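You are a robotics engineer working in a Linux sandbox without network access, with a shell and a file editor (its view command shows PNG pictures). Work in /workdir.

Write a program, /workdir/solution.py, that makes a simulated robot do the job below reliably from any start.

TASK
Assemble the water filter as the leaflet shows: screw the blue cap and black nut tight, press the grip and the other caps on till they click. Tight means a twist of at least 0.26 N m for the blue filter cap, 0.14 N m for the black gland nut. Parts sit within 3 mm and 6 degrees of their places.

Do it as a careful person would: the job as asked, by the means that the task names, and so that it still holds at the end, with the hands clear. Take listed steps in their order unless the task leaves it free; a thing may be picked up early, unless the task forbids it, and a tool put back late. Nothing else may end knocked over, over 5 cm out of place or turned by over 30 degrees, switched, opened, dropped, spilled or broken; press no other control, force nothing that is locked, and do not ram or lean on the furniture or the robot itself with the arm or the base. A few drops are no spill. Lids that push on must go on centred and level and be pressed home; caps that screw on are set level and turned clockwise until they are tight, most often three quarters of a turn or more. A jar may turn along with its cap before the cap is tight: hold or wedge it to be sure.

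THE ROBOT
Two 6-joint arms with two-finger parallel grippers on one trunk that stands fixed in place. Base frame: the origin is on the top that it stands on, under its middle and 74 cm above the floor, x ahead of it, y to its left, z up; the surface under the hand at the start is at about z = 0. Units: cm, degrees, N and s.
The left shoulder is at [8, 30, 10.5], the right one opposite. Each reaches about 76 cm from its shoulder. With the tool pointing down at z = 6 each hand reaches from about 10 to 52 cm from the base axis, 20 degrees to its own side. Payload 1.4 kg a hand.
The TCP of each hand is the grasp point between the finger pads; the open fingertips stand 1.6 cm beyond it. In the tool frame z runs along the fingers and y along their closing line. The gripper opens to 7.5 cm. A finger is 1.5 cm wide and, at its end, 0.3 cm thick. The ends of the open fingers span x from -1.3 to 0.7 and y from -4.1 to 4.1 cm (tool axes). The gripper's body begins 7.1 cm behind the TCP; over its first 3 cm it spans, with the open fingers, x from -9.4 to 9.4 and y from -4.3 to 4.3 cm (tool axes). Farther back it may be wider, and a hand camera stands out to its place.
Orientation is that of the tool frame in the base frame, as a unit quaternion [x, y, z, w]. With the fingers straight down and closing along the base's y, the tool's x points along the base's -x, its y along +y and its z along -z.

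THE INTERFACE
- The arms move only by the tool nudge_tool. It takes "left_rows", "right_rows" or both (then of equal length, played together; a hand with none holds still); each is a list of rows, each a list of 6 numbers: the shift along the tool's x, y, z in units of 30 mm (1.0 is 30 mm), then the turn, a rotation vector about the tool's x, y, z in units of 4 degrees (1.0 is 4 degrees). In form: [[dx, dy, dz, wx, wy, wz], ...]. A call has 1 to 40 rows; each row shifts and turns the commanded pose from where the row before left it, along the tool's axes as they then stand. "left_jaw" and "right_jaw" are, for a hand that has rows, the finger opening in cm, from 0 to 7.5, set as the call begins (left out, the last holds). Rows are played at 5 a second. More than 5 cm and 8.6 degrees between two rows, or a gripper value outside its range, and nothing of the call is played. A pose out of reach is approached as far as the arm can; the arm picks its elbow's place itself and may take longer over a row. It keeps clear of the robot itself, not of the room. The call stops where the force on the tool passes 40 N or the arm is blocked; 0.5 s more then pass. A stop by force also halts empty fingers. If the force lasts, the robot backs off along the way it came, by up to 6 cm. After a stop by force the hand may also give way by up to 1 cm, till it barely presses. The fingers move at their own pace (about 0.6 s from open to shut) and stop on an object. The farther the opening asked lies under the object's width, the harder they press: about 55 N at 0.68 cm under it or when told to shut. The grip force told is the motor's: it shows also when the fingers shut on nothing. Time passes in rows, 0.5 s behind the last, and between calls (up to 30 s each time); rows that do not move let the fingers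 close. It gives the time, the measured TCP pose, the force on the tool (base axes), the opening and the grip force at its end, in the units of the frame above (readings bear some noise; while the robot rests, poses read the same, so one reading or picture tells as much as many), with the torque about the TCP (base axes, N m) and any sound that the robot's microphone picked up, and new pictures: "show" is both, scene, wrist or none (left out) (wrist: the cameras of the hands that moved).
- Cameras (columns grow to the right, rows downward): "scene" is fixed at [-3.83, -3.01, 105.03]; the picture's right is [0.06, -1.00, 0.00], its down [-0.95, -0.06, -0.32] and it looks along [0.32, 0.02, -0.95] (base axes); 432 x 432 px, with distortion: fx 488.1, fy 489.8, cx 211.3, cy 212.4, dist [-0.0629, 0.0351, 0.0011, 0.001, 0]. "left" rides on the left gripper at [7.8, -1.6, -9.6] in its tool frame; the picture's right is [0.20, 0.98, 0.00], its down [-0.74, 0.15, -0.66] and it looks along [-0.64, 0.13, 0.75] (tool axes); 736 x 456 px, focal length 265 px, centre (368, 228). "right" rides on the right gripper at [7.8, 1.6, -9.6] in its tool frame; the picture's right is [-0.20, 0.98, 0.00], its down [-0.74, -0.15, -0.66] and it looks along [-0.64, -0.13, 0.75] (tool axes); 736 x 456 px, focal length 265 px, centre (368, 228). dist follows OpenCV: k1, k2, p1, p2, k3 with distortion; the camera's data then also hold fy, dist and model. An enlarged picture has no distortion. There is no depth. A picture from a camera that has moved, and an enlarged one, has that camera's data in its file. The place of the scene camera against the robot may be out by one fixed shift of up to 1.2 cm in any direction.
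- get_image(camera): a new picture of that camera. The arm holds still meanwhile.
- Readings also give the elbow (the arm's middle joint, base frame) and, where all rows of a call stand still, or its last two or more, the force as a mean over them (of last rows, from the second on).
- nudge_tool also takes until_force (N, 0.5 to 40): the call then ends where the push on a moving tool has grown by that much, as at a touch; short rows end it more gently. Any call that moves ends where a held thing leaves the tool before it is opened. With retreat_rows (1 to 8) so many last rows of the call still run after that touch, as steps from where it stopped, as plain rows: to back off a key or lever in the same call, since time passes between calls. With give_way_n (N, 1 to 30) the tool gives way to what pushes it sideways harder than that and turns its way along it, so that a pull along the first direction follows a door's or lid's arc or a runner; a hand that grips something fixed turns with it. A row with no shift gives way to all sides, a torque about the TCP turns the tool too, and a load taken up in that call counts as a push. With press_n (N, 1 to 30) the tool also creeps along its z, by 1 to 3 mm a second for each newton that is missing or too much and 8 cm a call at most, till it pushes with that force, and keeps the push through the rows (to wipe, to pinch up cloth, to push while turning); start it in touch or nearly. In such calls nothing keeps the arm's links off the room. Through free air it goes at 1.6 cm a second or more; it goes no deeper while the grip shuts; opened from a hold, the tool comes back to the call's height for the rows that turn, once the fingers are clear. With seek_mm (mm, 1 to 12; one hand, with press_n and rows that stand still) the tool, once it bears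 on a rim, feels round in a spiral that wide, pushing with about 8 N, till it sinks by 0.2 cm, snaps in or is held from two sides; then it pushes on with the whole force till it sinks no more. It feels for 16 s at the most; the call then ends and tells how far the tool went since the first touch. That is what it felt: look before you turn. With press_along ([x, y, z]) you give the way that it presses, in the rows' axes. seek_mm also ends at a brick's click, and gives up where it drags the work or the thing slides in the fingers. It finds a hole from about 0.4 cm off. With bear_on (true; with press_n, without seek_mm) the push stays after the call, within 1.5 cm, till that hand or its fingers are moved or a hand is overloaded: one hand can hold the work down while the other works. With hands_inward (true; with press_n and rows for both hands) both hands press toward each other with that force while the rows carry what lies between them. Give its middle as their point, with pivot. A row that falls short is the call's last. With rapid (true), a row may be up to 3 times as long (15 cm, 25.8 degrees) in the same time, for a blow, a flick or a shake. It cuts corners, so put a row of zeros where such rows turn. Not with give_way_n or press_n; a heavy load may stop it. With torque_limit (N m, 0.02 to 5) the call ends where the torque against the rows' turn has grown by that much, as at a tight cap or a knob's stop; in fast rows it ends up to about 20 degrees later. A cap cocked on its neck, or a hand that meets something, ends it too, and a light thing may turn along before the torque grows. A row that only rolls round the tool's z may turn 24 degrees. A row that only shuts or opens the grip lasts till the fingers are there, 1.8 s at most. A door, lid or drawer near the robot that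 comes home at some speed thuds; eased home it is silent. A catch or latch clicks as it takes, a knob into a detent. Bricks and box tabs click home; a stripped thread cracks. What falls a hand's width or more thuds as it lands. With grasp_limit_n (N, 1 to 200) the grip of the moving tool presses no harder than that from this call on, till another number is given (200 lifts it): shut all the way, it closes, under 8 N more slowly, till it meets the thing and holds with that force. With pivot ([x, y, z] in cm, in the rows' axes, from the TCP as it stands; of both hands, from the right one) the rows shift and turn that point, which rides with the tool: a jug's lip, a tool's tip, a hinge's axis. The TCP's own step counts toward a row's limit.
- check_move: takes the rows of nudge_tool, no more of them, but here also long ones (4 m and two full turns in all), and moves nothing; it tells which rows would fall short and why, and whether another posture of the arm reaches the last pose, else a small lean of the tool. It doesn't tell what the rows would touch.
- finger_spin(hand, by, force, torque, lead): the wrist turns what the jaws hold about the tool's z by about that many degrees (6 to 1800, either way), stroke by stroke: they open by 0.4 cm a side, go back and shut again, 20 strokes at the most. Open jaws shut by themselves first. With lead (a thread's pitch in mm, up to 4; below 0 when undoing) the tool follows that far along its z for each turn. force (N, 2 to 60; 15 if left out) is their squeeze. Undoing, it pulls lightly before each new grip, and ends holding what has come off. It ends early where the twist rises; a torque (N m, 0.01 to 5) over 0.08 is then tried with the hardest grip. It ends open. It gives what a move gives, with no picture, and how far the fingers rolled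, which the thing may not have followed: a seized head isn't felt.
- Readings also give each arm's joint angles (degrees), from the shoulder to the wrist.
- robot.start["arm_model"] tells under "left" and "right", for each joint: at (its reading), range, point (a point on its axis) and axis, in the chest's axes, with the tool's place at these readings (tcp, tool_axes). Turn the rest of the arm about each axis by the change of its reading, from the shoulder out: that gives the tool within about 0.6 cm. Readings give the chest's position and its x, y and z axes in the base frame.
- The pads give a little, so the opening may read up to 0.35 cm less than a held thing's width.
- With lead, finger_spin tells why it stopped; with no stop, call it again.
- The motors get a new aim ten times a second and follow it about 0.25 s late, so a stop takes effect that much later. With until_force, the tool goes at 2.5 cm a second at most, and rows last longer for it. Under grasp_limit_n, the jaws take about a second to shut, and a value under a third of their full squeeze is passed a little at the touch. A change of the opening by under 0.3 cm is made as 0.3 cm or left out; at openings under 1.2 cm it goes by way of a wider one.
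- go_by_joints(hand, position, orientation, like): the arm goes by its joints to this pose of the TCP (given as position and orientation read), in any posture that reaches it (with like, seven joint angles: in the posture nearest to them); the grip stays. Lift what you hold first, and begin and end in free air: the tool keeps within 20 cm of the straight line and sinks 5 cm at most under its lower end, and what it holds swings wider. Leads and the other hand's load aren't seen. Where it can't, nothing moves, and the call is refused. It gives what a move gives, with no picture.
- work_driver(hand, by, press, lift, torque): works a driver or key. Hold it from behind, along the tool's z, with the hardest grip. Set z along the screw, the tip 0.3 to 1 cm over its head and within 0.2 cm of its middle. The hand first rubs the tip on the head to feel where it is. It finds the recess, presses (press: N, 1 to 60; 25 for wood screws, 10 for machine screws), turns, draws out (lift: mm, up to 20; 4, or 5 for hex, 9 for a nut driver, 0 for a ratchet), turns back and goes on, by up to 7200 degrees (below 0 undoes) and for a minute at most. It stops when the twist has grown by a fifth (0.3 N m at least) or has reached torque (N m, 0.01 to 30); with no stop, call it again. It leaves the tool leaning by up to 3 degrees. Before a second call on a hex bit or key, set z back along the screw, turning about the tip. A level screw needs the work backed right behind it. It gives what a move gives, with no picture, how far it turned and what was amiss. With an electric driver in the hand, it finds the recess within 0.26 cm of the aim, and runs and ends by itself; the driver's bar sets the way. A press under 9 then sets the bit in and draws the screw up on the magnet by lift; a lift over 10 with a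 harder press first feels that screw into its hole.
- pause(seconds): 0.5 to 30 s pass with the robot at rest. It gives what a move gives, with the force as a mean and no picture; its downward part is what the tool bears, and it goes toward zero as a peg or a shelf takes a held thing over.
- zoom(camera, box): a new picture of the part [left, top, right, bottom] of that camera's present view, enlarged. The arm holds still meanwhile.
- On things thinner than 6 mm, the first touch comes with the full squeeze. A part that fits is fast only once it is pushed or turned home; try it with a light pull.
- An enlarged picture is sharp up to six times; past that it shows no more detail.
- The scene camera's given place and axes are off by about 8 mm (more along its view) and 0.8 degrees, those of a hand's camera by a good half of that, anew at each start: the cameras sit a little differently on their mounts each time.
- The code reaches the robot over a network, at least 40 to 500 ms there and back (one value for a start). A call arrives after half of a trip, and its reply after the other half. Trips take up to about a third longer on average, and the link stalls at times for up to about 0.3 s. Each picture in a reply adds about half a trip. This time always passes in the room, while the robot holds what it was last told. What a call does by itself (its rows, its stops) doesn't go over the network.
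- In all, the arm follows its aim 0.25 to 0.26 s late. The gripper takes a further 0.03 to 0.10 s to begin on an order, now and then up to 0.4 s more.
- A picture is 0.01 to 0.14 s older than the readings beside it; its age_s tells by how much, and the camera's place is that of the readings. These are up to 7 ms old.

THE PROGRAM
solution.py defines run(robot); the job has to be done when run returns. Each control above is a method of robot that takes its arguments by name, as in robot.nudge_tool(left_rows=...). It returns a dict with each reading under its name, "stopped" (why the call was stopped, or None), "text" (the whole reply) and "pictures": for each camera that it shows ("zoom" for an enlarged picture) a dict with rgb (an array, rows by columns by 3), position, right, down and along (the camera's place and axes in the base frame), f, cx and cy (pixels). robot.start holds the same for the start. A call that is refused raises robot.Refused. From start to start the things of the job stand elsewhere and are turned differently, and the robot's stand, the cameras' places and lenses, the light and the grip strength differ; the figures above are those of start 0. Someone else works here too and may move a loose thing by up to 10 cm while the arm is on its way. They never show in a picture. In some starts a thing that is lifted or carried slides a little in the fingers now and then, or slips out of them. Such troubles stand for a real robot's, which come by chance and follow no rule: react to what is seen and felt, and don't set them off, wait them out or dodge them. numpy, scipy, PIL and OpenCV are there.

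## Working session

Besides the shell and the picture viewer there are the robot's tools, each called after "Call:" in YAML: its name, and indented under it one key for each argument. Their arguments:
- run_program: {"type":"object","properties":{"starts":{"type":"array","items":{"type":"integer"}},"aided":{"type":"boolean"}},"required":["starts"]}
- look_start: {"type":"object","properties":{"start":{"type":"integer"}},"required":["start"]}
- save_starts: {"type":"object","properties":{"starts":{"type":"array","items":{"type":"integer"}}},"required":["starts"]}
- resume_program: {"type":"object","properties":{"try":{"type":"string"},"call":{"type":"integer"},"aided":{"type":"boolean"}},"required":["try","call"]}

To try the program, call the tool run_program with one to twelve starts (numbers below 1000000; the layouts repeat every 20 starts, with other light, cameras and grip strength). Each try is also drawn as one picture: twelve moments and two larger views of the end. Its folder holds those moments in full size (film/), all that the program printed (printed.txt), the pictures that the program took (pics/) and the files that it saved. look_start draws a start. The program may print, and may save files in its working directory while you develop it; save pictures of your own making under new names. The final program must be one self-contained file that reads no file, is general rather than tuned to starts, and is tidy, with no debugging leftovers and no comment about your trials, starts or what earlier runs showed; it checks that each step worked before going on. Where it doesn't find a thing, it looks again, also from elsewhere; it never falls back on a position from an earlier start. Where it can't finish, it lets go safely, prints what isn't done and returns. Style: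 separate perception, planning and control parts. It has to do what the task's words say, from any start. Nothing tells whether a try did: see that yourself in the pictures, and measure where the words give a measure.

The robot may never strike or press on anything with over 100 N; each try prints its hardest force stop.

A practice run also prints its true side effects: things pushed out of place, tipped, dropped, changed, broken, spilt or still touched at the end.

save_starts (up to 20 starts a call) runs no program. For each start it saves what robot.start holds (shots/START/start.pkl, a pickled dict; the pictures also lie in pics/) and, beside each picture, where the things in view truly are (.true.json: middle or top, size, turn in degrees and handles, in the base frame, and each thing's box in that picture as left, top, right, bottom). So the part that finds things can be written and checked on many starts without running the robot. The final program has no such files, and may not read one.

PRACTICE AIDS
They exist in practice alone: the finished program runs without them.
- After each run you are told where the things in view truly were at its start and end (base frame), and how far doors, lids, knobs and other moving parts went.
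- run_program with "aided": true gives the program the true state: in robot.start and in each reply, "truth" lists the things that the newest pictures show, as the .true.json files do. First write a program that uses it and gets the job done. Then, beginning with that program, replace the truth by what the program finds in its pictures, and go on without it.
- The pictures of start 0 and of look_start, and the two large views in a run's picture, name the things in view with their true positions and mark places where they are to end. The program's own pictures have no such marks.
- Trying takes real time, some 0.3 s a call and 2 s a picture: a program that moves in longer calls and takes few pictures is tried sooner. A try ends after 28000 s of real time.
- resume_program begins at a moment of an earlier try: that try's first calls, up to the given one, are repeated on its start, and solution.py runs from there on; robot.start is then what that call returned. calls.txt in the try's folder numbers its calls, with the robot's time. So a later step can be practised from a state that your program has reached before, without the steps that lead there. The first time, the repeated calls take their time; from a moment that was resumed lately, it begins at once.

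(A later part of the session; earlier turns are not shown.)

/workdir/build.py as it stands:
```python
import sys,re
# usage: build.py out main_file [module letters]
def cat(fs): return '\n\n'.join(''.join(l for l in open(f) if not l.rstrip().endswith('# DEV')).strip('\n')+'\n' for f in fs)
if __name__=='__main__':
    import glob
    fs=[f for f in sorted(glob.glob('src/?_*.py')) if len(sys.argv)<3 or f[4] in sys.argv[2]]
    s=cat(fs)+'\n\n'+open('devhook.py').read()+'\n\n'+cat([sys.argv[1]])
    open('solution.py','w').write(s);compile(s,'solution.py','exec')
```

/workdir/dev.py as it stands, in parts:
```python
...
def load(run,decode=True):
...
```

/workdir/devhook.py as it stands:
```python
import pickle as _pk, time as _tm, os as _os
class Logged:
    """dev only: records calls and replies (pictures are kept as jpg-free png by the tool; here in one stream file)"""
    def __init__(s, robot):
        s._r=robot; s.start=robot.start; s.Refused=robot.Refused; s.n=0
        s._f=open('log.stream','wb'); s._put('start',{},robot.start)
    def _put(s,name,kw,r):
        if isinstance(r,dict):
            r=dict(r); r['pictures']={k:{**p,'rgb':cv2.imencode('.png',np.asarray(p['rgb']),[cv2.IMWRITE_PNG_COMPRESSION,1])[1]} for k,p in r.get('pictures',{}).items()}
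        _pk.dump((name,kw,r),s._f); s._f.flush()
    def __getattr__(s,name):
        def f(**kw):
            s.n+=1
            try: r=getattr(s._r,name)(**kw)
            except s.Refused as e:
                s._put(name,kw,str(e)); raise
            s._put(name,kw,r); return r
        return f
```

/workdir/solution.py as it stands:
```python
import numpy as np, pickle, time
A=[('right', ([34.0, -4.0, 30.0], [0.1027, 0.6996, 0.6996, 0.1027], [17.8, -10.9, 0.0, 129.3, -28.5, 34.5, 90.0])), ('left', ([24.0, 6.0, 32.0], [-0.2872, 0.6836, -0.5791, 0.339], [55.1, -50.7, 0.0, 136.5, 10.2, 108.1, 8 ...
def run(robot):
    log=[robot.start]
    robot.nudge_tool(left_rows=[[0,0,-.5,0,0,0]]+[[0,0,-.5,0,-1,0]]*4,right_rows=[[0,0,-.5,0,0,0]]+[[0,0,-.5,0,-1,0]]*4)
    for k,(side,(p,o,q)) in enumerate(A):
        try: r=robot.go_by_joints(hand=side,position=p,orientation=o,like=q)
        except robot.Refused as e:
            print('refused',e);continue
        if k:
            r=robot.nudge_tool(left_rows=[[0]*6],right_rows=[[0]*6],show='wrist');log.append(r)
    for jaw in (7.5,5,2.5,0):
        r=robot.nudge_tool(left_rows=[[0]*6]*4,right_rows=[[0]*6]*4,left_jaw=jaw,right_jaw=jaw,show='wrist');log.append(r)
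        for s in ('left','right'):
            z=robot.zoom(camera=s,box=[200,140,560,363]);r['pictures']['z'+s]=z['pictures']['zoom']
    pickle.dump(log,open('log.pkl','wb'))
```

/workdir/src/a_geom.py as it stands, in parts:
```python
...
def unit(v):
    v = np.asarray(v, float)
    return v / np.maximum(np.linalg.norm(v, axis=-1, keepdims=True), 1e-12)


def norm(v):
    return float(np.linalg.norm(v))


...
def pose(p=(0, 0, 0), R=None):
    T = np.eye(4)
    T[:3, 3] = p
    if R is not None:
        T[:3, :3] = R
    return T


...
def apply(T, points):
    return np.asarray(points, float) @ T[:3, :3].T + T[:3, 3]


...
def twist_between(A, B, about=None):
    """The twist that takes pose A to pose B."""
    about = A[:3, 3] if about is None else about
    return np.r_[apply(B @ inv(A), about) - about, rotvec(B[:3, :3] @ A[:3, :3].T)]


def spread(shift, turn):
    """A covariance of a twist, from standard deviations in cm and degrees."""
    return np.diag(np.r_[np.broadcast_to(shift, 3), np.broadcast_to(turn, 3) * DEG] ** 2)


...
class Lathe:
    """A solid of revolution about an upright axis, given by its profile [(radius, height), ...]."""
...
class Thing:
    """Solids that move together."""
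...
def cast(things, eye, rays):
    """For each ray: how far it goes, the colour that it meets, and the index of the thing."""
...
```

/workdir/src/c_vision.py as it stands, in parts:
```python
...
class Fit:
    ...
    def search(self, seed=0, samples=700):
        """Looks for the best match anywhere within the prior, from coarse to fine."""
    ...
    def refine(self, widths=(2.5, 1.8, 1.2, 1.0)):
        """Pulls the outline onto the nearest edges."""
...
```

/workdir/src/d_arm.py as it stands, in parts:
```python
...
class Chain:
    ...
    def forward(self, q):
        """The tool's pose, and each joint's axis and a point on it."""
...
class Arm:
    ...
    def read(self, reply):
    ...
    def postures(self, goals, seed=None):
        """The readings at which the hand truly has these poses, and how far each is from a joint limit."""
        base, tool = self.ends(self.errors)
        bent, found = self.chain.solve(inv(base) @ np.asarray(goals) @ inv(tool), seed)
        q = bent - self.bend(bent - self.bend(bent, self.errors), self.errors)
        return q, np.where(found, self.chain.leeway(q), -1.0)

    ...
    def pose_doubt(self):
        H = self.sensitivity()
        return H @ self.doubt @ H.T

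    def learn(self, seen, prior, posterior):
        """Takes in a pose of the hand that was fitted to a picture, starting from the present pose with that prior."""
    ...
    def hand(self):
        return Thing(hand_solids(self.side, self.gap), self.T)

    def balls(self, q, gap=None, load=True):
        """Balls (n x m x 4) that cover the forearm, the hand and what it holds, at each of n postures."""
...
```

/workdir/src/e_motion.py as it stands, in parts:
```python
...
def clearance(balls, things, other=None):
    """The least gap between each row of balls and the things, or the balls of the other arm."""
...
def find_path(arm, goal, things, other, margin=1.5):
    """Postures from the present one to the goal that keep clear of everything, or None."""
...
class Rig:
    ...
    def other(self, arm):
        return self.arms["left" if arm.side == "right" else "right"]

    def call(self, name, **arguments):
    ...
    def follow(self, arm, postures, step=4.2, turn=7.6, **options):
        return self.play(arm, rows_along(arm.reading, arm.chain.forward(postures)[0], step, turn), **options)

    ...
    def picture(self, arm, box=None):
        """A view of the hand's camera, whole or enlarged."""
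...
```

```bash
cd /workdir
cat > src/f_look.py <<'E'
from src.e_motion import *  # DEV
# =====================================================================================================================
# PLANNING: places to look from
# =====================================================================================================================

FOCAL, PICTURE = 265.0, np.array([736, 456])


def viewpoints(arm, target, distance, elevation, count=1200, seed=0, pixels=((250, 90), (490, 170))):
    """Reachable postures from which the hand's camera has the target in the free part of its picture."""
    rng = np.random.default_rng(seed)
    bearing, rise = rng.uniform(0, 2 * math.pi, count), rng.uniform(*elevation, count) * DEG
    back = np.c_[np.cos(bearing) * np.cos(rise), np.sin(bearing) * np.cos(rise), np.sin(rise)]
    sight = unit(np.c_[(rng.uniform(*pixels, (count, 2)) - PICTURE / 2) / FOCAL, np.ones(count)])
    tilt = np.cross(sight, -back)
    aim = Rotation.from_rotvec(unit(tilt) * np.arccos(np.clip(-(sight * back).sum(1), -1, 1))[:, None])
    cameras = np.tile(np.eye(4), (count, 1, 1))
    cameras[:, :3, :3] = (Rotation.from_rotvec(back * rng.uniform(0, 2 * math.pi, (count, 1))) * aim).as_matrix()
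    cameras[:, :3, 3] = target + back * rng.uniform(*distance, (count, 1))
    q, leeway = arm.postures(cameras @ inv(arm.mount))
    return q[leeway > 3 * DEG], cameras[leeway > 3 * DEG]


def zoom_box(arm, points, pad=1.0, most=5.5):
    """The box of the arm's picture that holds these points with a margin (cm), or None if that is most of it."""
    q = apply(inv(arm.T @ arm.mount), points)
    q[:, 2] = np.maximum(q[:, 2], 2)
    pixels, margin = q[:, :2] / q[:, 2:] * FOCAL + PICTURE / 2, pad * FOCAL / q[:, 2:]
    low, high = np.clip((pixels - margin).min(0), 0, PICTURE), np.clip((pixels + margin).max(0), 0, PICTURE)
    share = max(((high - low) / PICTURE).max(), 1 / most)
    if share > 0.85:
        return None
    corner = np.clip((low + high - share * PICTURE) / 2, 0, (1 - share) * PICTURE)
    return [*corner, *(corner + share * PICTURE)]
E
cat > m_collect.py <<'E'
def run(robot):
    robot=Logged(robot); rig=Rig(robot); L,R=rig.arms.values()
    TR={t['name']:t for t in robot.start['truth']['things']} if isinstance(robot.start['truth'],dict) else {t['name']:t for t in robot.start['truth']}
    b=TR['filter pump body']['centre']; W=pose([-b[0],-b[1],0])
    for a in (L,R): a.work=W; a.read(robot.start)
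    lf=TR['water filter leaflet']['centre']
    obst=[TABLE,BOARD,BODY,Thing([box(OTHER,(-10,10),(-22,22),(0,27))],W@pose([lf[0],lf[1],0])),Thing([box(OTHER,(-10,6),(-8,8),(0,100))],W)]
    parts={}
    for n,t in TR.items():
        if n.split()[-1] in('cartridge','core','gasket','strainer','ball','piston','cap','nut','grip'):
            c=apply(W,t['centre']); parts[n]=(c,t['size']); z=t['foot_top_z']
            obst.append(Thing([Lathe(GREY,[(0,z[0]),(t['size'][0]/2+.3,z[0]),(t['size'][0]/2+.3,z[1]),(0,z[1])],c[:2])]))
    robot.nudge_tool(left_rows=[[0,0,-.5,0,0,0]]+[[0,0,-.5,0,-1,0]]*4,right_rows=[[0,0,-.5,0,0,0]]+[[0,0,-.5,0,-1,0]]*4)
    rig.call('pause',seconds=.5)
    out=[]
    def locate(a):
        v=rig.picture(a); prior=a.pose_doubt()*1.5+spread(.05,.1)
        f=max((Fit([BOARD,BODY],[(v,[a.hand(),TABLE])],a.T[:3,3],prior).search(s).refine() for s in range(2)),key=lambda f:f.score)
        tw=twist_between(a.T,inv(f.motion)@a.T)
        print(a.side,'locate',np.round(tw[:3],2),np.round(tw[3:]/DEG,2),round(f.support,2),f.count,flush=True)
        if f.support>.6 and f.count>80: a.learn(inv(f.motion)@a.T,prior,f.cov)
        return robot.n
    def go(a,target,dist,elev,avoid,extra=[]):
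        o=rig.other(a); ob=o.balls(o.q[None])[0]
        q,C=viewpoints(a,target,dist,elev,2500,seed=robot.n)
        if not len(q): return False
        ok=clearance(a.balls(q),obst,ob)>2.2; q,C=q[ok],C[ok]
        cost=np.abs(q-a.q).sum(1)*.2
        for d in avoid: cost+=3*np.maximum(unit(C[:,:3,3]-target)@d,.3)
        for k in np.argsort(cost)[:12]:
            e=C[k,:3,3]
            if cast([t for t in obst if t.gap(target[None])[0]>.3],e,unit(target-e)[None])[0][0]<norm(target-e): continue
            p=find_path(a,q[k],obst,ob,2.0)
            if p is None: continue
            st=rig.follow(a,p); print('moved',st,np.round(twist_between(a.reading,a.chain.forward(q[k][None])[0][0]),3),flush=True)
            avoid.append(unit(e-target)); return True
        return False
    def park(a):
        o=rig.other(a);p=find_path(a,np.radians([0,-15,95,65,90,0]),obst,o.balls(o.q[None])[0],2.0)
        if p is not None: rig.follow(a,p)
    def shoot(a,name,c,pts):
        n=locate(a); v=rig.picture(a,zoom_box(a,pts,.7)); out.append((name,a.side,n,robot.n,v.T,a.T.copy(),c))
    for a in (L,R):
        if go(a,np.array([0,0,4.]),(30,38),(45,80),[]): locate(a)
        park(a)
    mode=int(abs(b[1]))
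    if MODE(TR)=='all':
        for a in (L,R):
            jobs=[(n,c,s) for n,(c,s) in parts.items() if (c[1]+b[1]>3)==(a is L)]
            jobs+=[('big',np.array([*BIG,10.]),[5,5,3]),('pump',np.array([*PUMP,10.]),[3,3,3])] if a is R else [('inlet',np.array([*INLET,4.5]),[5,5,4]),('pump',np.array([*PUMP,10.]),[3,3,3]),('pistonfoot',np.array([9,17,3.]),[3,3,3])]
            for n,c,s in jobs:
                av=[]
                for el in ((15,32),(40,55),(65,88)):
                    if go(a,c,(15,24),el,av): shoot(a,n,c,c+np.array([(x,y,z) for x in(-1,1) for y in(-1,1) for z in(-1,1)])*np.array(s)*[.4,.4,.5])
            park(a)
    else:
        for a in (L,R):
            for n,(c,s) in parts.items():
                if TR[n]['tilt']>10 and (c[1]+b[1]>3)==(a is L):
                    av=[]
                    for el in ((25,45),(25,45),(45,65),(65,88)):
                        if go(a,c,(15,24),el,av): shoot(a,n,c,c+np.array([(x,y,z) for x in(-1,1) for y in(-1,1) for z in(-1,1)])*max(s)*.4)
            park(a)
        for a,o,sg in((L,R,-1),(R,L,1)):
            for roll in (-80,0,80):
                q=np.radians([50,0,95,20,90,roll]); p=find_path(o,q,obst,a.balls(a.q[None])[0],2.0)
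                if p is None: continue
                rig.follow(o,p,jaw=4.0); c=apply(o.T,[-2,0,-4]); av=[]
                for el in((-10,20),(20,60)):
                    if go(a,c,(22,30),el,av):
                        v=rig.picture(a,zoom_box(a,c[None],10)); out.append(('hand',a.side,None,robot.n,v.T,o.T.copy(),o.gap))
                park(a)
            park(o)
    _pk.dump(out,open('out.pkl','wb'))
def MODE(TR): return 'all' if max(t.get('tilt') or 0 for t in TR.values())<37 else 'odd'
E
python3 build.py m_collect.py
```

```text
(no output)
```

Call:
run_program:
  starts: [0,1,7,15,10]
  aided: true

```text
start 0: the program ran to its end; ended at 262 s after 154 calls; force stops 0; side effects: none; picture: runs/008_start0/film.png
truly, at the start (base frame, cm): cream ceramic cartridge middle [49.4, -0.1, 4.6], turned -33.0 degrees; black carbon core middle [42.8, -32.0, 6.4], turned -90.0 degrees; red gasket middle [30.8, -23.0, 2.6], turned -90.0 degrees; mesh strainer middle [22.3, 26.1, 1.9], turned 99.0 degrees; steel valve ball middle [29.8, 10.0, 3.1], turned -90.0 degrees; pump piston middle [42.8, 11.0, 7.1], turned -90.0 degrees; blue filter cap middle [22.6, -22.1, 3.1], turned -160.0 degrees; orange dust cap middle [52.7, -30.5, 1.0], turned 100.0 degrees; yellow inlet cap middle [40.1, 34.0, 3.6], turned -39.0 degrees; black gland nut middle [50.8, 31.3, 0.9], turned -83.0 degrees; red palm grip middle [48.6, 20.2, 2.0], turned -18.0 degrees; filter pump body middle [33.8, -6.0, 6.3], turned -90.0 degrees; water filter board middle [36.8, -6.0, 1.8], turned -90.0 degrees; water filter leaflet middle [63.6, -6.2, 13.3], turned -89.0 degrees
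truly, at the end (base frame, cm): cream ceramic cartridge middle [49.4, -0.1, 4.6], turned -33.0 degrees; black carbon core middle [42.8, -32.0, 6.4], turned -90.0 degrees; red gasket middle [30.8, -23.0, 2.6], turned -90.0 degrees; mesh strainer middle [22.3, 26.1, 1.9], turned 99.0 degrees; steel valve ball middle [29.8, 10.0, 3.1], turned -90.0 degrees; pump piston middle [42.8, 11.0, 7.1], turned -90.0 degrees; blue filter cap middle [22.6, -22.1, 3.1], turned -160.0 degrees; orange dust cap middle [52.7, -30.5, 1.0], turned 100.0 degrees; yellow inlet cap middle [40.1, 34.0, 3.6], turned -39.0 degrees; black gland nut middle [50.8, 31.3, 0.9], turned -83.0 degrees; red palm grip middle [48.6, 20.2, 2.0], turned -18.0 degrees; filter pump body middle [33.8, -6.0, 6.3], turned -90.0 degrees; water filter board middle [36.8, -6.0, 1.8], turned -90.0 degrees; water filter leaflet middle [63.6, -6.2, 13.3], turned -89.0 degrees
  0.008  0.006]
left locate [0.06 0.09 0.02] [ 0.05 -0.01  0.09] 0.9 102
moved None [ 0.054  0.386  0.01   0.011 -0.     0.007]
right locate [-0.26 -0.18  0.03] [-0.27 -0.43  0.08] 0.85 89
moved None [-0.306 -0.319 -0.304 -0.014  0.007 -0.01 ]
right locate [-0.43 -0.1  -0.05] [-0.16  0.94 -0.1 ] 0.74 208
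moved None [ 0.053  0.089  0.199  0.009 -0.005  0.011]
right locate [-0.16 -0.03 -0.19] [-0.06  0.59  0.03] 0.74 212
moved None [-0.213  0.056  0.089  0.006 -0.    -0.005]
right locate [0.04 0.27 0.13] [0.42 0.02 0.05] 0.75 209
moved None [ 0.089 -0.217 -0.152 -0.011  0.001 -0.009]
right locate [-0.03  0.12  0.  ] [-0.08  0.03 -0.04] 0.91 201
moved None [0.017 0.099 0.028 0.012 0.001 0.002]
right locate [-0.14  0.19 -0.02] [-0.13  0.31  0.25] 0.9 193
moved None [ 0.167 -0.313  0.009 -0.009 -0.007  0.005]
right locate [ 0.12  0.13 -0.03] [0.06 0.06 0.06] 0.89 266
moved None [-0.035  0.408 -0.376  0.017  0.005 -0.004]
right locate [ 0.   -0.04 -0.  ] [-0.12 -0.    0.14] 0.8 113
moved None [ 0.018 -0.036  0.05  -0.003 -0.011  0.005]
right locate [-0.03  0.02 -0.09] [ 0.13 -0.05 -0.01] 0.9 166
moved None [-0.024  0.009  0.115  0.001  0.003 -0.001]
right locate [ 0.04 -0.03  0.02] [-0.1  -0.16 -0.  ] 0.82 291
moved None [ 0.072 -0.151 -0.27  -0.015  0.004  0.004]
right locate [-0.06 -0.01 -0.11] [-0.17  0.37 -0.12] 0.97 40
moved None [ 0.039  0.185  0.008  0.011 -0.001 -0.012]
right locate [-0.03  0.03 -0.08] [-0.08 -0.05  0.14] 0.77 329
moved None [ 0.227 -0.024 -0.064 -0.006 -0.004 -0.002]
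right locate [0.02 0.15 0.04] [-0.07  0.05  0.27] 0.75 100
moved None [ 0.042  0.05  -0.042  0.013  0.007  0.   ]
right locate [ 0.02  0.12 -0.07] [-0.15  0.05  0.16] 0.85 153
moved None [ 0.002  0.105  0.122 -0.016 -0.007  0.009]
right locate [-0.01  0.02  0.  ] [0.02 0.16 0.01] 0.89 158
moved None [ 0.147  0.083 -0.04   0.014 -0.005 -0.013]
right locate [-0.19  0.08 -0.04] [ 0.07 -0.01  0.13] 0.88 413
moved None [ 0.241  0.044  0.129 -0.009 -0.003  0.003]
right locate [ 0.   -0.05  0.07] [ 0.11  0.16 -0.15] 0.86 399
moved None [-0.205  0.011 -0.161  0.004  0.013 -0.006]
right locate [-0.05  0.06  0.02] [0.18 0.06 0.14] 0.9 388
moved None [ 0.01  -0.001 -0.004  0.003 -0.012  0.003]
right locate [-0.08  0.08  0.02] [-0.19  0.01  0.01] 0.83 392
moved None [-0.002  0.092 -0.037  0.002  0.002  0.012]
right locate [-0.1   0.12  0.03] [-0.08  0.19 -0.01] 0.87 313
moved None [ 0.056 -0.042 -0.068 -0.008  0.    -0.004]
right locate [ 0.05 -0.03 -0.05] [ 0.02 -0.03 -0.19] 0.84 461

start 1: the program ran to its end; ended at 254 s after 154 calls; force stops 0; side effects: none; picture: runs/008_start1/film.png
truly, at the start (base frame, cm): cream ceramic cartridge middle [38.4, -14.5, 6.1], turned -30.0 degrees; black carbon core middle [42.8, -27.0, 6.4], turned -90.0 degrees; red gasket middle [30.8, -18.0, 2.6], turned -90.0 degrees; mesh strainer middle [23.0, 13.2, 1.9], turned 7.0 degrees; steel valve ball middle [29.8, 15.0, 3.1], turned -90.0 degrees; pump piston middle [42.8, 16.0, 7.1], turned -90.0 degrees; blue filter cap middle [20.8, -18.7, 3.1], turned 159.0 degrees; orange dust cap middle [46.8, -32.9, 2.5], turned 134.0 degrees; yellow inlet cap middle [28.6, 35.2, 3.6], turned 121.0 degrees; black gland nut middle [27.0, 27.8, 2.4], turned 47.0 degrees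; red palm grip middle [46.2, 23.9, 2.7], turned -68.0 degrees; filter pump body middle [33.8, -1.0, 6.3], turned -90.0 degrees; water filter leaflet middle [60.6, -7.3, 13.3], turned -87.0 degrees; water filter board middle [36.8, -1.0, 1.8], turned -90.0 degrees; green hiking shorts middle [22.9, -69.3, 3.3], its own corners (two of the hem, then the upper outer ends) [[18.1, -68.3, 0.1], [18.7, -80.0, 0.1], [29.6, -81.4, 0.5], [32.2, -66.5, 0.3]], the middle of its top edge [25.0, -76.9, 0.1], 19% lying open
truly, at the end (base frame, cm): cream ceramic cartridge middle [38.4, -14.5, 6.1], turned -30.0 degrees; black carbon core middle [42.8, -27.0, 6.4], turned -90.0 degrees; red gasket middle [30.8, -18.0, 2.6], turned -90.0 degrees; mesh strainer middle [23.0, 13.2, 1.9], turned 7.0 degrees; steel valve ball middle [29.8, 15.0, 3.1], turned -90.0 degrees; pump piston middle [42.8, 16.0, 7.1], turned -90.0 degrees; blue filter cap middle [20.8, -18.7, 3.1], turned 159.0 degrees; orange dust cap middle [46.8, -32.9, 2.5], turned 134.0 degrees; yellow inlet cap middle [37.0, 29.9, 3.6], turned 118.0 degrees; black gland nut middle [27.0, 27.8, 2.4], turned 47.0 degrees; red palm grip middle [46.2, 23.9, 2.7], turned -68.0 degrees; filter pump body middle [33.8, -1.0, 6.3], turned -90.0 degrees; water filter board middle [36.8, -1.0, 1.8], turned -90.0 degrees; water filter leaflet middle [60.6, -7.3, 13.3], turned -87.0 degrees
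 ]
left locate [ 0.06  0.11 -0.07] [0.05 0.02 0.04] 0.89 126
moved None [-0.202  0.128 -0.01   0.01  -0.002 -0.   ]
right locate [-0.15 -0.08  0.08] [-0.1  -0.05 -0.28] 0.9 268
moved None [ 0.033  0.026 -0.005 -0.011 -0.002 -0.003]
right locate [-0.19  0.29 -0.03] [0.61 0.37 0.14] 0.77 174
moved None [-0.008  0.121 -0.129  0.012  0.006  0.004]
right locate [-0.06 -0.05 -0.05] [-0.28  0.05  0.13] 0.82 254
moved None [ 0.125  0.043  0.205  0.001 -0.007 -0.007]
right locate [ 0.07 -0.04 -0.14] [-0.27  0.15  0.14] 0.8 423
moved None [-0.204 -0.189 -0.137 -0.011 -0.004  0.008]
right locate [-0.02  0.11  0.02] [0.09 0.06 0.01] 0.88 107
moved None [-0.051  0.133 -0.041  0.006 -0.001  0.002]
right locate [ 0.03 -0.03  0.09] [-0.08 -0.01 -0.06] 0.81 92
moved None [-0.118 -0.202 -0.272 -0.011  0.002  0.004]
right locate [ 0.02  0.02 -0.17] [ 0.14 -0.15 -0.14] 0.77 239
moved None [ 0.095  0.057 -0.051  0.01  -0.01  -0.01 ]
right locate [-0.12  0.04  0.01] [-0.13  0.09  0.29] 0.73 162
moved None [ 0.054 -0.099  0.069  0.004 -0.002  0.01 ]
right locate [-0.02 -0.01 -0.  ] [-0.01 -0.19 -0.22] 0.93 159
moved None [-0.083  0.03   0.08   0.001  0.001  0.002]
right locate [-0.02 -0.   -0.02] [-0.02  0.03  0.02] 0.87 300
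moved None [-0.057 -0.047 -0.18  -0.009  0.012 -0.007]
right locate [ 0.04 -0.09 -0.06] [-0.29  0.33 -0.15] 0.93 61
moved None [ 0.068 -0.066 -0.106  0.004 -0.017  0.006]
right locate [ 0.01 -0.06 -0.01] [-0.08  0.12 -0.05] 0.83 467
moved None [-0.012  0.021 -0.227  0.005  0.001 -0.007]
right locate [-0.02  0.08  0.07] [ 0.07 -0.06  0.07] 0.86 85
moved None [-0.139  0.068 -0.095  0.002  0.011  0.01 ]
right locate [ 0.05 -0.12  0.06] [0.04 0.17 0.07] 0.82 95
moved None [ 0.022 -0.052  0.065 -0.004 -0.004 -0.01 ]
right locate [ 0.06 -0.13  0.  ] [-0.01  0.2  -0.  ] 0.88 169
moved None [-0.258  0.06   0.074  0.006 -0.003  0.01 ]
right locate [ 0.01 -0.04 -0.02] [ 0.06  0.04 -0.06] 0.87 399
moved None [-0.019 -0.139 -0.166 -0.008 -0.008 -0.011]
right locate [-0.06  0.08  0.04] [0.02 0.07 0.14] 0.91 372
moved None [-0.07  -0.022 -0.187  0.003  0.011  0.   ]
right locate [-0.01 -0.04  0.01] [-0.04 -0.1   0.05] 0.89 373
moved None [ 0.078  0.019 -0.154  0.002 -0.018  0.009]
right locate [ 0.06 -0.04 -0.02] [-0.04  0.03 -0.14] 0.82 447
moved None [ 0.206 -0.05  -0.087 -0.005  0.002 -0.013]
right locate [ 0.02  0.04 -0.01] [-0.04  0.05  0.08] 0.86 502
moved None [-0.051  0.071 -0.024  0.004  0.013 -0.001]
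right locate [-0.03 -0.01  0.04] [-0.07 -0.08  0.04] 0.92 481

start 7: the program ran to its end; ended at 152 s after 60 calls; force stops 0; side effects: none; picture: runs/008_start7/film.png
truly, at the start (base frame, cm): cream ceramic cartridge middle [42.5, 0.6, 6.1], turned 24.0 degrees; black carbon core middle [42.8, -27.0, 6.4], turned -90.0 degrees; red gasket middle [30.8, -18.0, 2.6], turned -90.0 degrees; mesh strainer middle [38.8, 42.2, 3.4], turned -23.0 degrees; pump piston middle [42.8, 16.0, 7.1], turned -90.0 degrees; blue filter cap middle [20.5, -21.8, 3.1], turned -9.0 degrees; orange dust cap middle [48.3, -29.2, 1.0], turned 178.0 degrees; yellow inlet cap middle [53.6, 34.6, 1.6], turned -85.0 degrees; black gland nut middle [31.8, 37.6, 2.4], turned 30.0 degrees; red palm grip middle [45.2, 41.4, 2.7], turned 136.0 degrees; filter pump body middle [33.8, -1.0, 6.3], turned -90.0 degrees; water filter board middle [36.8, -1.0, 1.8], turned -90.0 degrees; water filter leaflet middle [58.5, 1.5, 13.3], turned -90.0 degrees; steel pot arm middle [23.9, 29.1, -27.1], turned 0.0 degrees; green hiking shorts middle [22.9, -69.3, 3.3], its own corners (two of the hem, then the upper outer ends) [[18.1, -68.3, 0.1], [18.7, -80.0, 0.1], [29.6, -81.4, 0.5], [32.2, -66.5, 0.3]], the middle of its top edge [25.0, -76.9, 0.1], 19% lying open
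truly, at the end (base frame, cm): cream ceramic cartridge middle [42.5, 0.6, 6.1], turned 24.0 degrees; black carbon core middle [42.8, -27.0, 6.4], turned -90.0 degrees; red gasket middle [30.8, -18.0, 2.6], turned -90.0 degrees; mesh strainer middle [38.8, 42.2, 3.4], turned -23.0 degrees; pump piston middle [42.8, 16.0, 7.1], turned -90.0 degrees; blue filter cap middle [20.5, -21.8, 3.1], turned -9.0 degrees; orange dust cap middle [48.3, -29.2, 1.0], turned 178.0 degrees; yellow inlet cap middle [53.6, 34.6, 1.6], turned -85.0 degrees; black gland nut middle [31.8, 37.6, 2.4], turned 30.0 degrees; red palm grip middle [45.2, 41.4, 2.7], turned 136.0 degrees; filter pump body middle [33.8, -1.0, 6.3], turned -90.0 degrees; water filter board middle [36.8, -1.0, 1.8], turned -90.0 degrees; water filter leaflet middle [58.5, 1.5, 13.3], turned -90.0 degrees
moved None [-0.128  0.216  0.27   0.003  0.004 -0.005]
left locate [0.75 0.06 0.39] [ 1.95 -0.57  0.18] 0.91 491
moved None [-0.261  0.261  0.008  0.008  0.008 -0.001]
right locate [ 0.08 -0.57 -0.25] [-2.14 -0.23  4.76] 0.91 533
moved None [-0.212  0.151 -0.112  0.004  0.002 -0.007]
left locate [ 0.49 -0.91 -0.21] [-0.54  0.31 -0.01] 0.5 6
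moved None [-0.142 -0.259 -0.077 -0.004  0.003 -0.003]
left locate [ 0.14 -0.27  0.16] [-0.37  0.85  0.03] 0.82 97
moved None [ 0.083  0.057  0.062  0.01  -0.001  0.014]
left locate [-0.12  0.1  -0.01] [0.08 0.06 0.09] 0.86 24
moved None [-0.001 -0.351 -0.117 -0.012 -0.     0.004]
left locate [-0.28  0.11  0.14] [-0.   -0.25 -0.02] 0.8 34
moved None [-0.063 -0.333  0.035 -0.01   0.006  0.004]
moved None [-0.041  0.169  0.046  0.     0.001 -0.003]
moved None [-0.175 -0.246 -0.026 -0.01   0.009 -0.002]
moved None [ 0.265  0.131  0.114 -0.002 -0.009  0.008]
moved None [ 0.042  0.022  0.144 -0.007  0.002 -0.002]
moved None [-0.002 -0.013 -0.103  0.004  0.003  0.011]
moved None [ 0.123  0.054  0.055  0.006 -0.011 -0.003]
moved None [-0.049 -0.099 -0.016 -0.001  0.     0.002]
moved None [-0.381 -0.246  0.166  0.001 -0.004  0.005]
moved None [ 0.09   0.359  0.047  0.    -0.003  0.009]
moved None [ 0.078  0.065  0.217  0.006 -0.008  0.01 ]
moved None [-0.09  -0.004 -0.242 -0.005  0.011 -0.003]

start 15: the program ran to its end; ended at 128 s after 60 calls; force stops 0; side effects: none; picture: runs/008_start15/film.png
truly, at the start (base frame, cm): cream ceramic cartridge middle [40.3, -24.3, 6.1], turned -73.0 degrees; black carbon core middle [42.8, -37.0, 6.4], turned -90.0 degrees; red gasket middle [30.8, -28.0, 2.6], turned -90.0 degrees; mesh strainer middle [28.7, 31.3, 3.4], turned -120.0 degrees; steel valve ball middle [29.8, 5.0, 3.1], turned -90.0 degrees; blue filter cap middle [16.5, -41.9, 2.7], turned 48.0 degrees; orange dust cap middle [34.6, -35.1, 2.5], turned -101.0 degrees; yellow inlet cap middle [34.1, 27.2, 3.6], turned -26.0 degrees; black gland nut middle [52.3, 13.9, 0.9], turned -23.0 degrees; red palm grip middle [44.2, 31.3, 2.7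], turned -148.0 degrees; filter pump body middle [33.8, -11.0, 6.3], turned -90.0 degrees; water filter board middle [36.8, -11.0, 1.8], turned -90.0 degrees; water filter leaflet middle [62.7, -12.6, 13.3], turned -85.0 degrees
truly, at the end (base frame, cm): cream ceramic cartridge middle [40.3, -24.3, 6.1], turned -73.0 degrees; black carbon core middle [42.8, -37.0, 6.4], turned -90.0 degrees; red gasket middle [30.8, -28.0, 2.6], turned -90.0 degrees; steel valve ball middle [29.8, 5.0, 3.1], turned -90.0 degrees; pump piston middle [42.8, 6.0, 7.1], turned -90.0 degrees; blue filter cap middle [16.5, -41.9, 2.7], turned 48.0 degrees; orange dust cap middle [34.6, -35.1, 2.5], turned -101.0 degrees; black gland nut middle [52.3, 13.9, 0.9], turned -23.0 degrees; filter pump body middle [33.8, -11.0, 6.3], turned -90.0 degrees; water filter board middle [36.8, -11.0, 1.8], turned -90.0 degrees; water filter leaflet middle [62.7, -12.6, 13.3], turned -85.0 degrees
moved None [-0.193 -0.2    0.296 -0.005  0.009 -0.005]
left locate [ 0.38  0.15 -0.92] [1.61 2.14 4.65] 0.93 500
moved None [-0.195  0.102  0.099  0.01   0.012  0.004]
right locate [ 0.16  0.05 -0.44] [-1.97 -2.04  2.8 ] 0.92 556
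moved None [-0.355  0.118  0.022  0.003  0.012 -0.005]
right locate [ 0.24 -0.01 -0.11] [ 0.22 -0.71 -0.13] 0.81 105
moved None [ 0.195  0.312 -0.138  0.015 -0.002  0.001]
right locate [ 0.05  0.28 -0.04] [0.14 0.87 0.45] 0.79 161
moved None [-0.207 -0.177 -0.003 -0.009  0.003  0.002]
right locate [ 0.05 -0.04 -0.  ] [-0.   -0.25 -0.08] 1.0 23
moved None [ 0.145  0.11   0.046  0.008 -0.015  0.001]
right locate [ 0.02  0.06 -0.02] [ 0.2  -0.08 -0.09] 1.0 12
moved None [-0.123 -0.114  0.104 -0.01   0.01  -0.006]
moved None [ 0.116  0.131 -0.123  0.008  0.004  0.006]
moved None [-0.115 -0.011 -0.057 -0.008  0.002 -0.001]
moved None [ 0.293  0.111  0.141  0.003 -0.002 -0.001]
moved None [-0.124 -0.064  0.166 -0.007 -0.006 -0.011]
moved None [ 0.177  0.162 -0.022 -0.     0.009  0.008]
moved None [ 0.345  0.162 -0.129  0.004  0.001 -0.001]
moved None [-0.212  0.026 -0.104 -0.002  0.007 -0.01 ]
moved None [-0.244 -0.132  0.009  0.003  0.006 -0.005]
moved None [-0.001  0.24  -0.018  0.009  0.005  0.012]
moved None [ 0.259  0.034  0.409  0.016 -0.007 -0.006]
moved None [-0.169  0.082 -0.295 -0.005  0.009  0.003]

start 10: the program ran to its end; ended at 151 s after 72 calls; force stops 0; side effects: none; picture: runs/008_start10/film.png
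truly, at the start (base frame, cm): cream ceramic cartridge middle [40.6, -10.3, 6.1], turned 2.0 degrees; black carbon core middle [37.8, -37.0, 6.4], turned -90.0 degrees; red gasket middle [25.8, -28.0, 2.6], turned -90.0 degrees; mesh strainer middle [29.3, 13.3, 3.4], turned -90.0 degrees; steel valve ball middle [24.8, 5.0, 3.1], turned -90.0 degrees; pump piston middle [37.8, 6.0, 7.1], turned -90.0 degrees; blue filter cap middle [18.5, -36.6, 3.8], turned -167.0 degrees; orange dust cap middle [47.3, -41.0, 1.0], turned -70.0 degrees; yellow inlet cap middle [22.3, 18.9, 3.6], turned -86.0 degrees; black gland nut middle [39.6, 32.2, 2.4], turned 68.0 degrees; red palm grip middle [41.4, 11.8, 2.7], turned -108.0 degrees; filter pump body middle [28.8, -11.0, 6.3], turned -90.0 degrees; water filter board middle [31.8, -11.0, 1.8], turned -90.0 degrees; water filter leaflet middle [55.7, -9.8, 13.3], turned -91.0 degrees
truly, at the end (base frame, cm): cream ceramic cartridge middle [40.6, -10.3, 6.1], turned 2.0 degrees; black carbon core middle [37.8, -37.0, 6.4], turned -90.0 degrees; red gasket middle [25.8, -28.0, 2.6], turned -90.0 degrees; mesh strainer middle [29.3, 13.3, 3.4], turned -90.0 degrees; steel valve ball middle [24.8, 5.0, 3.1], turned -90.0 degrees; pump piston middle [37.8, 6.0, 7.1], turned -90.0 degrees; blue filter cap middle [18.5, -36.6, 3.8], turned -167.0 degrees; orange dust cap middle [45.0, -35.0, 1.0], turned -72.0 degrees; yellow inlet cap middle [22.3, 18.9, 3.6], turned -86.0 degrees; black gland nut middle [39.6, 32.2, 2.4], turned 68.0 degrees; red palm grip middle [41.4, 11.8, 2.7], turned -108.0 degrees; filter pump body middle [28.8, -11.0, 6.3], turned -90.0 degrees; water filter board middle [31.8, -11.0, 1.8], turned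 -90.0 degrees; water filter leaflet middle [55.7, -9.8, 13.3], turned -91.0 degrees
moved None [-0.01  -0.137  0.11  -0.011  0.006 -0.   ]
left locate [-0.19  1.   -0.4 ] [0.73 1.43 1.73] 0.9 514
moved None [-0.331  0.151 -0.111  0.004  0.013  0.007]
right locate [ 0.43 -0.72  0.97] [-0.97  5.38 -2.4 ] 0.91 562
moved None [-0.109  0.07  -0.001  0.     0.01  -0.007]
right locate [ 0.86  0.74 -0.41] [ 0.09 -0.22  0.61] 0.95 188
moved None [ 0.084 -0.04  -0.188  0.008 -0.007 -0.01 ]
right locate [-0.4  -0.   -0.16] [-0.11  0.22 -0.06] 0.96 26
moved None [-0.156  0.237  0.174  0.     0.001  0.018]
right locate [-0.19  0.71 -0.06] [ 1.04  0.25 -0.13] 0.78 175
moved None [ 0.041 -0.25  -0.209  0.005  0.007 -0.011]
right locate [-0.04 -0.33 -0.04] [ 0.14  0.04 -0.02] 0.9 89
moved None [ 0.13  -0.007 -0.053 -0.001 -0.01   0.007]
right locate [-0.17 -0.08  0.15] [-0.08 -0.06 -0.04] 0.78 97
moved None [ 0.057 -0.143  0.314  0.003 -0.006  0.004]
right locate [ 0.05 -0.02 -0.01] [0.24 0.   0.25] 0.81 230
moved None [-0.421  0.17  -0.244  0.     0.016 -0.011]
right locate [ 0.04 -0.15  0.17] [-0.08 -0.05 -0.06] 0.83 146
moved None [ 0.17   0.142  0.149  0.009 -0.01  -0.001]
right locate [ 0.06 -0.11 -0.07] [ 0.05  0.06 -0.1 ] 0.85 229
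moved None [ 0.187  0.05   0.158 -0.005  0.004 -0.002]
moved None [-0.051 -0.045  0.001 -0.008 -0.002  0.   ]
moved None [-0.183 -0.118 -0.05  -0.008  0.002 -0.006]
moved None [ 0.075 -0.022  0.095 -0.004  0.012  0.013]
moved None [ 0.013  0.15   0.356 -0.013  0.006  0.003]
moved None [ 0.087 -0.119 -0.125  0.004  0.002  0.007]
moved None [ 0.082 -0.222  0.1    0.002 -0.009  0.001]
moved None [ 0.023  0.175 -0.112 -0.002  0.013  0.003]
moved None [-0.101  0.209 -0.095  0.003  0.     0.013]
moved None [ 0.075 -0.16   0.069  0.008  0.008 -0.008]
moved None [-0.019  0.056  0.345  0.007 -0.009  0.009]
moved None [ 0.139 -0.123 -0.398  0.006  0.024 -0.009]
```

```bash
cd /workdir; ls; ls src runs; wc -l src/*.py
```

```text
ba.py
build.py
cams1.pkl
cams2.pkl
dev.py
devhook.py
gen1.py
gen2.py
kin.py
m_collect.py
mont.py
pics
runs
shots
solution.py
src
start0
t1.py
t2.py
t3.py
tr.py
v
runs:
002_start0
003_start0
004_start0
005_start0
006_start0
006_start15
006_start7
007_start1
008_start0
008_start1
008_start10
008_start15
008_start7

src:
a_geom.py
b_shapes.py
c_vision.py
d_arm.py
e_motion.py
f_look.py
  236 src/a_geom.py
   35 src/b_shapes.py
  223 src/c_vision.py
  176 src/d_arm.py
  158 src/e_motion.py
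   34 src/f_look.py
  862 total
```

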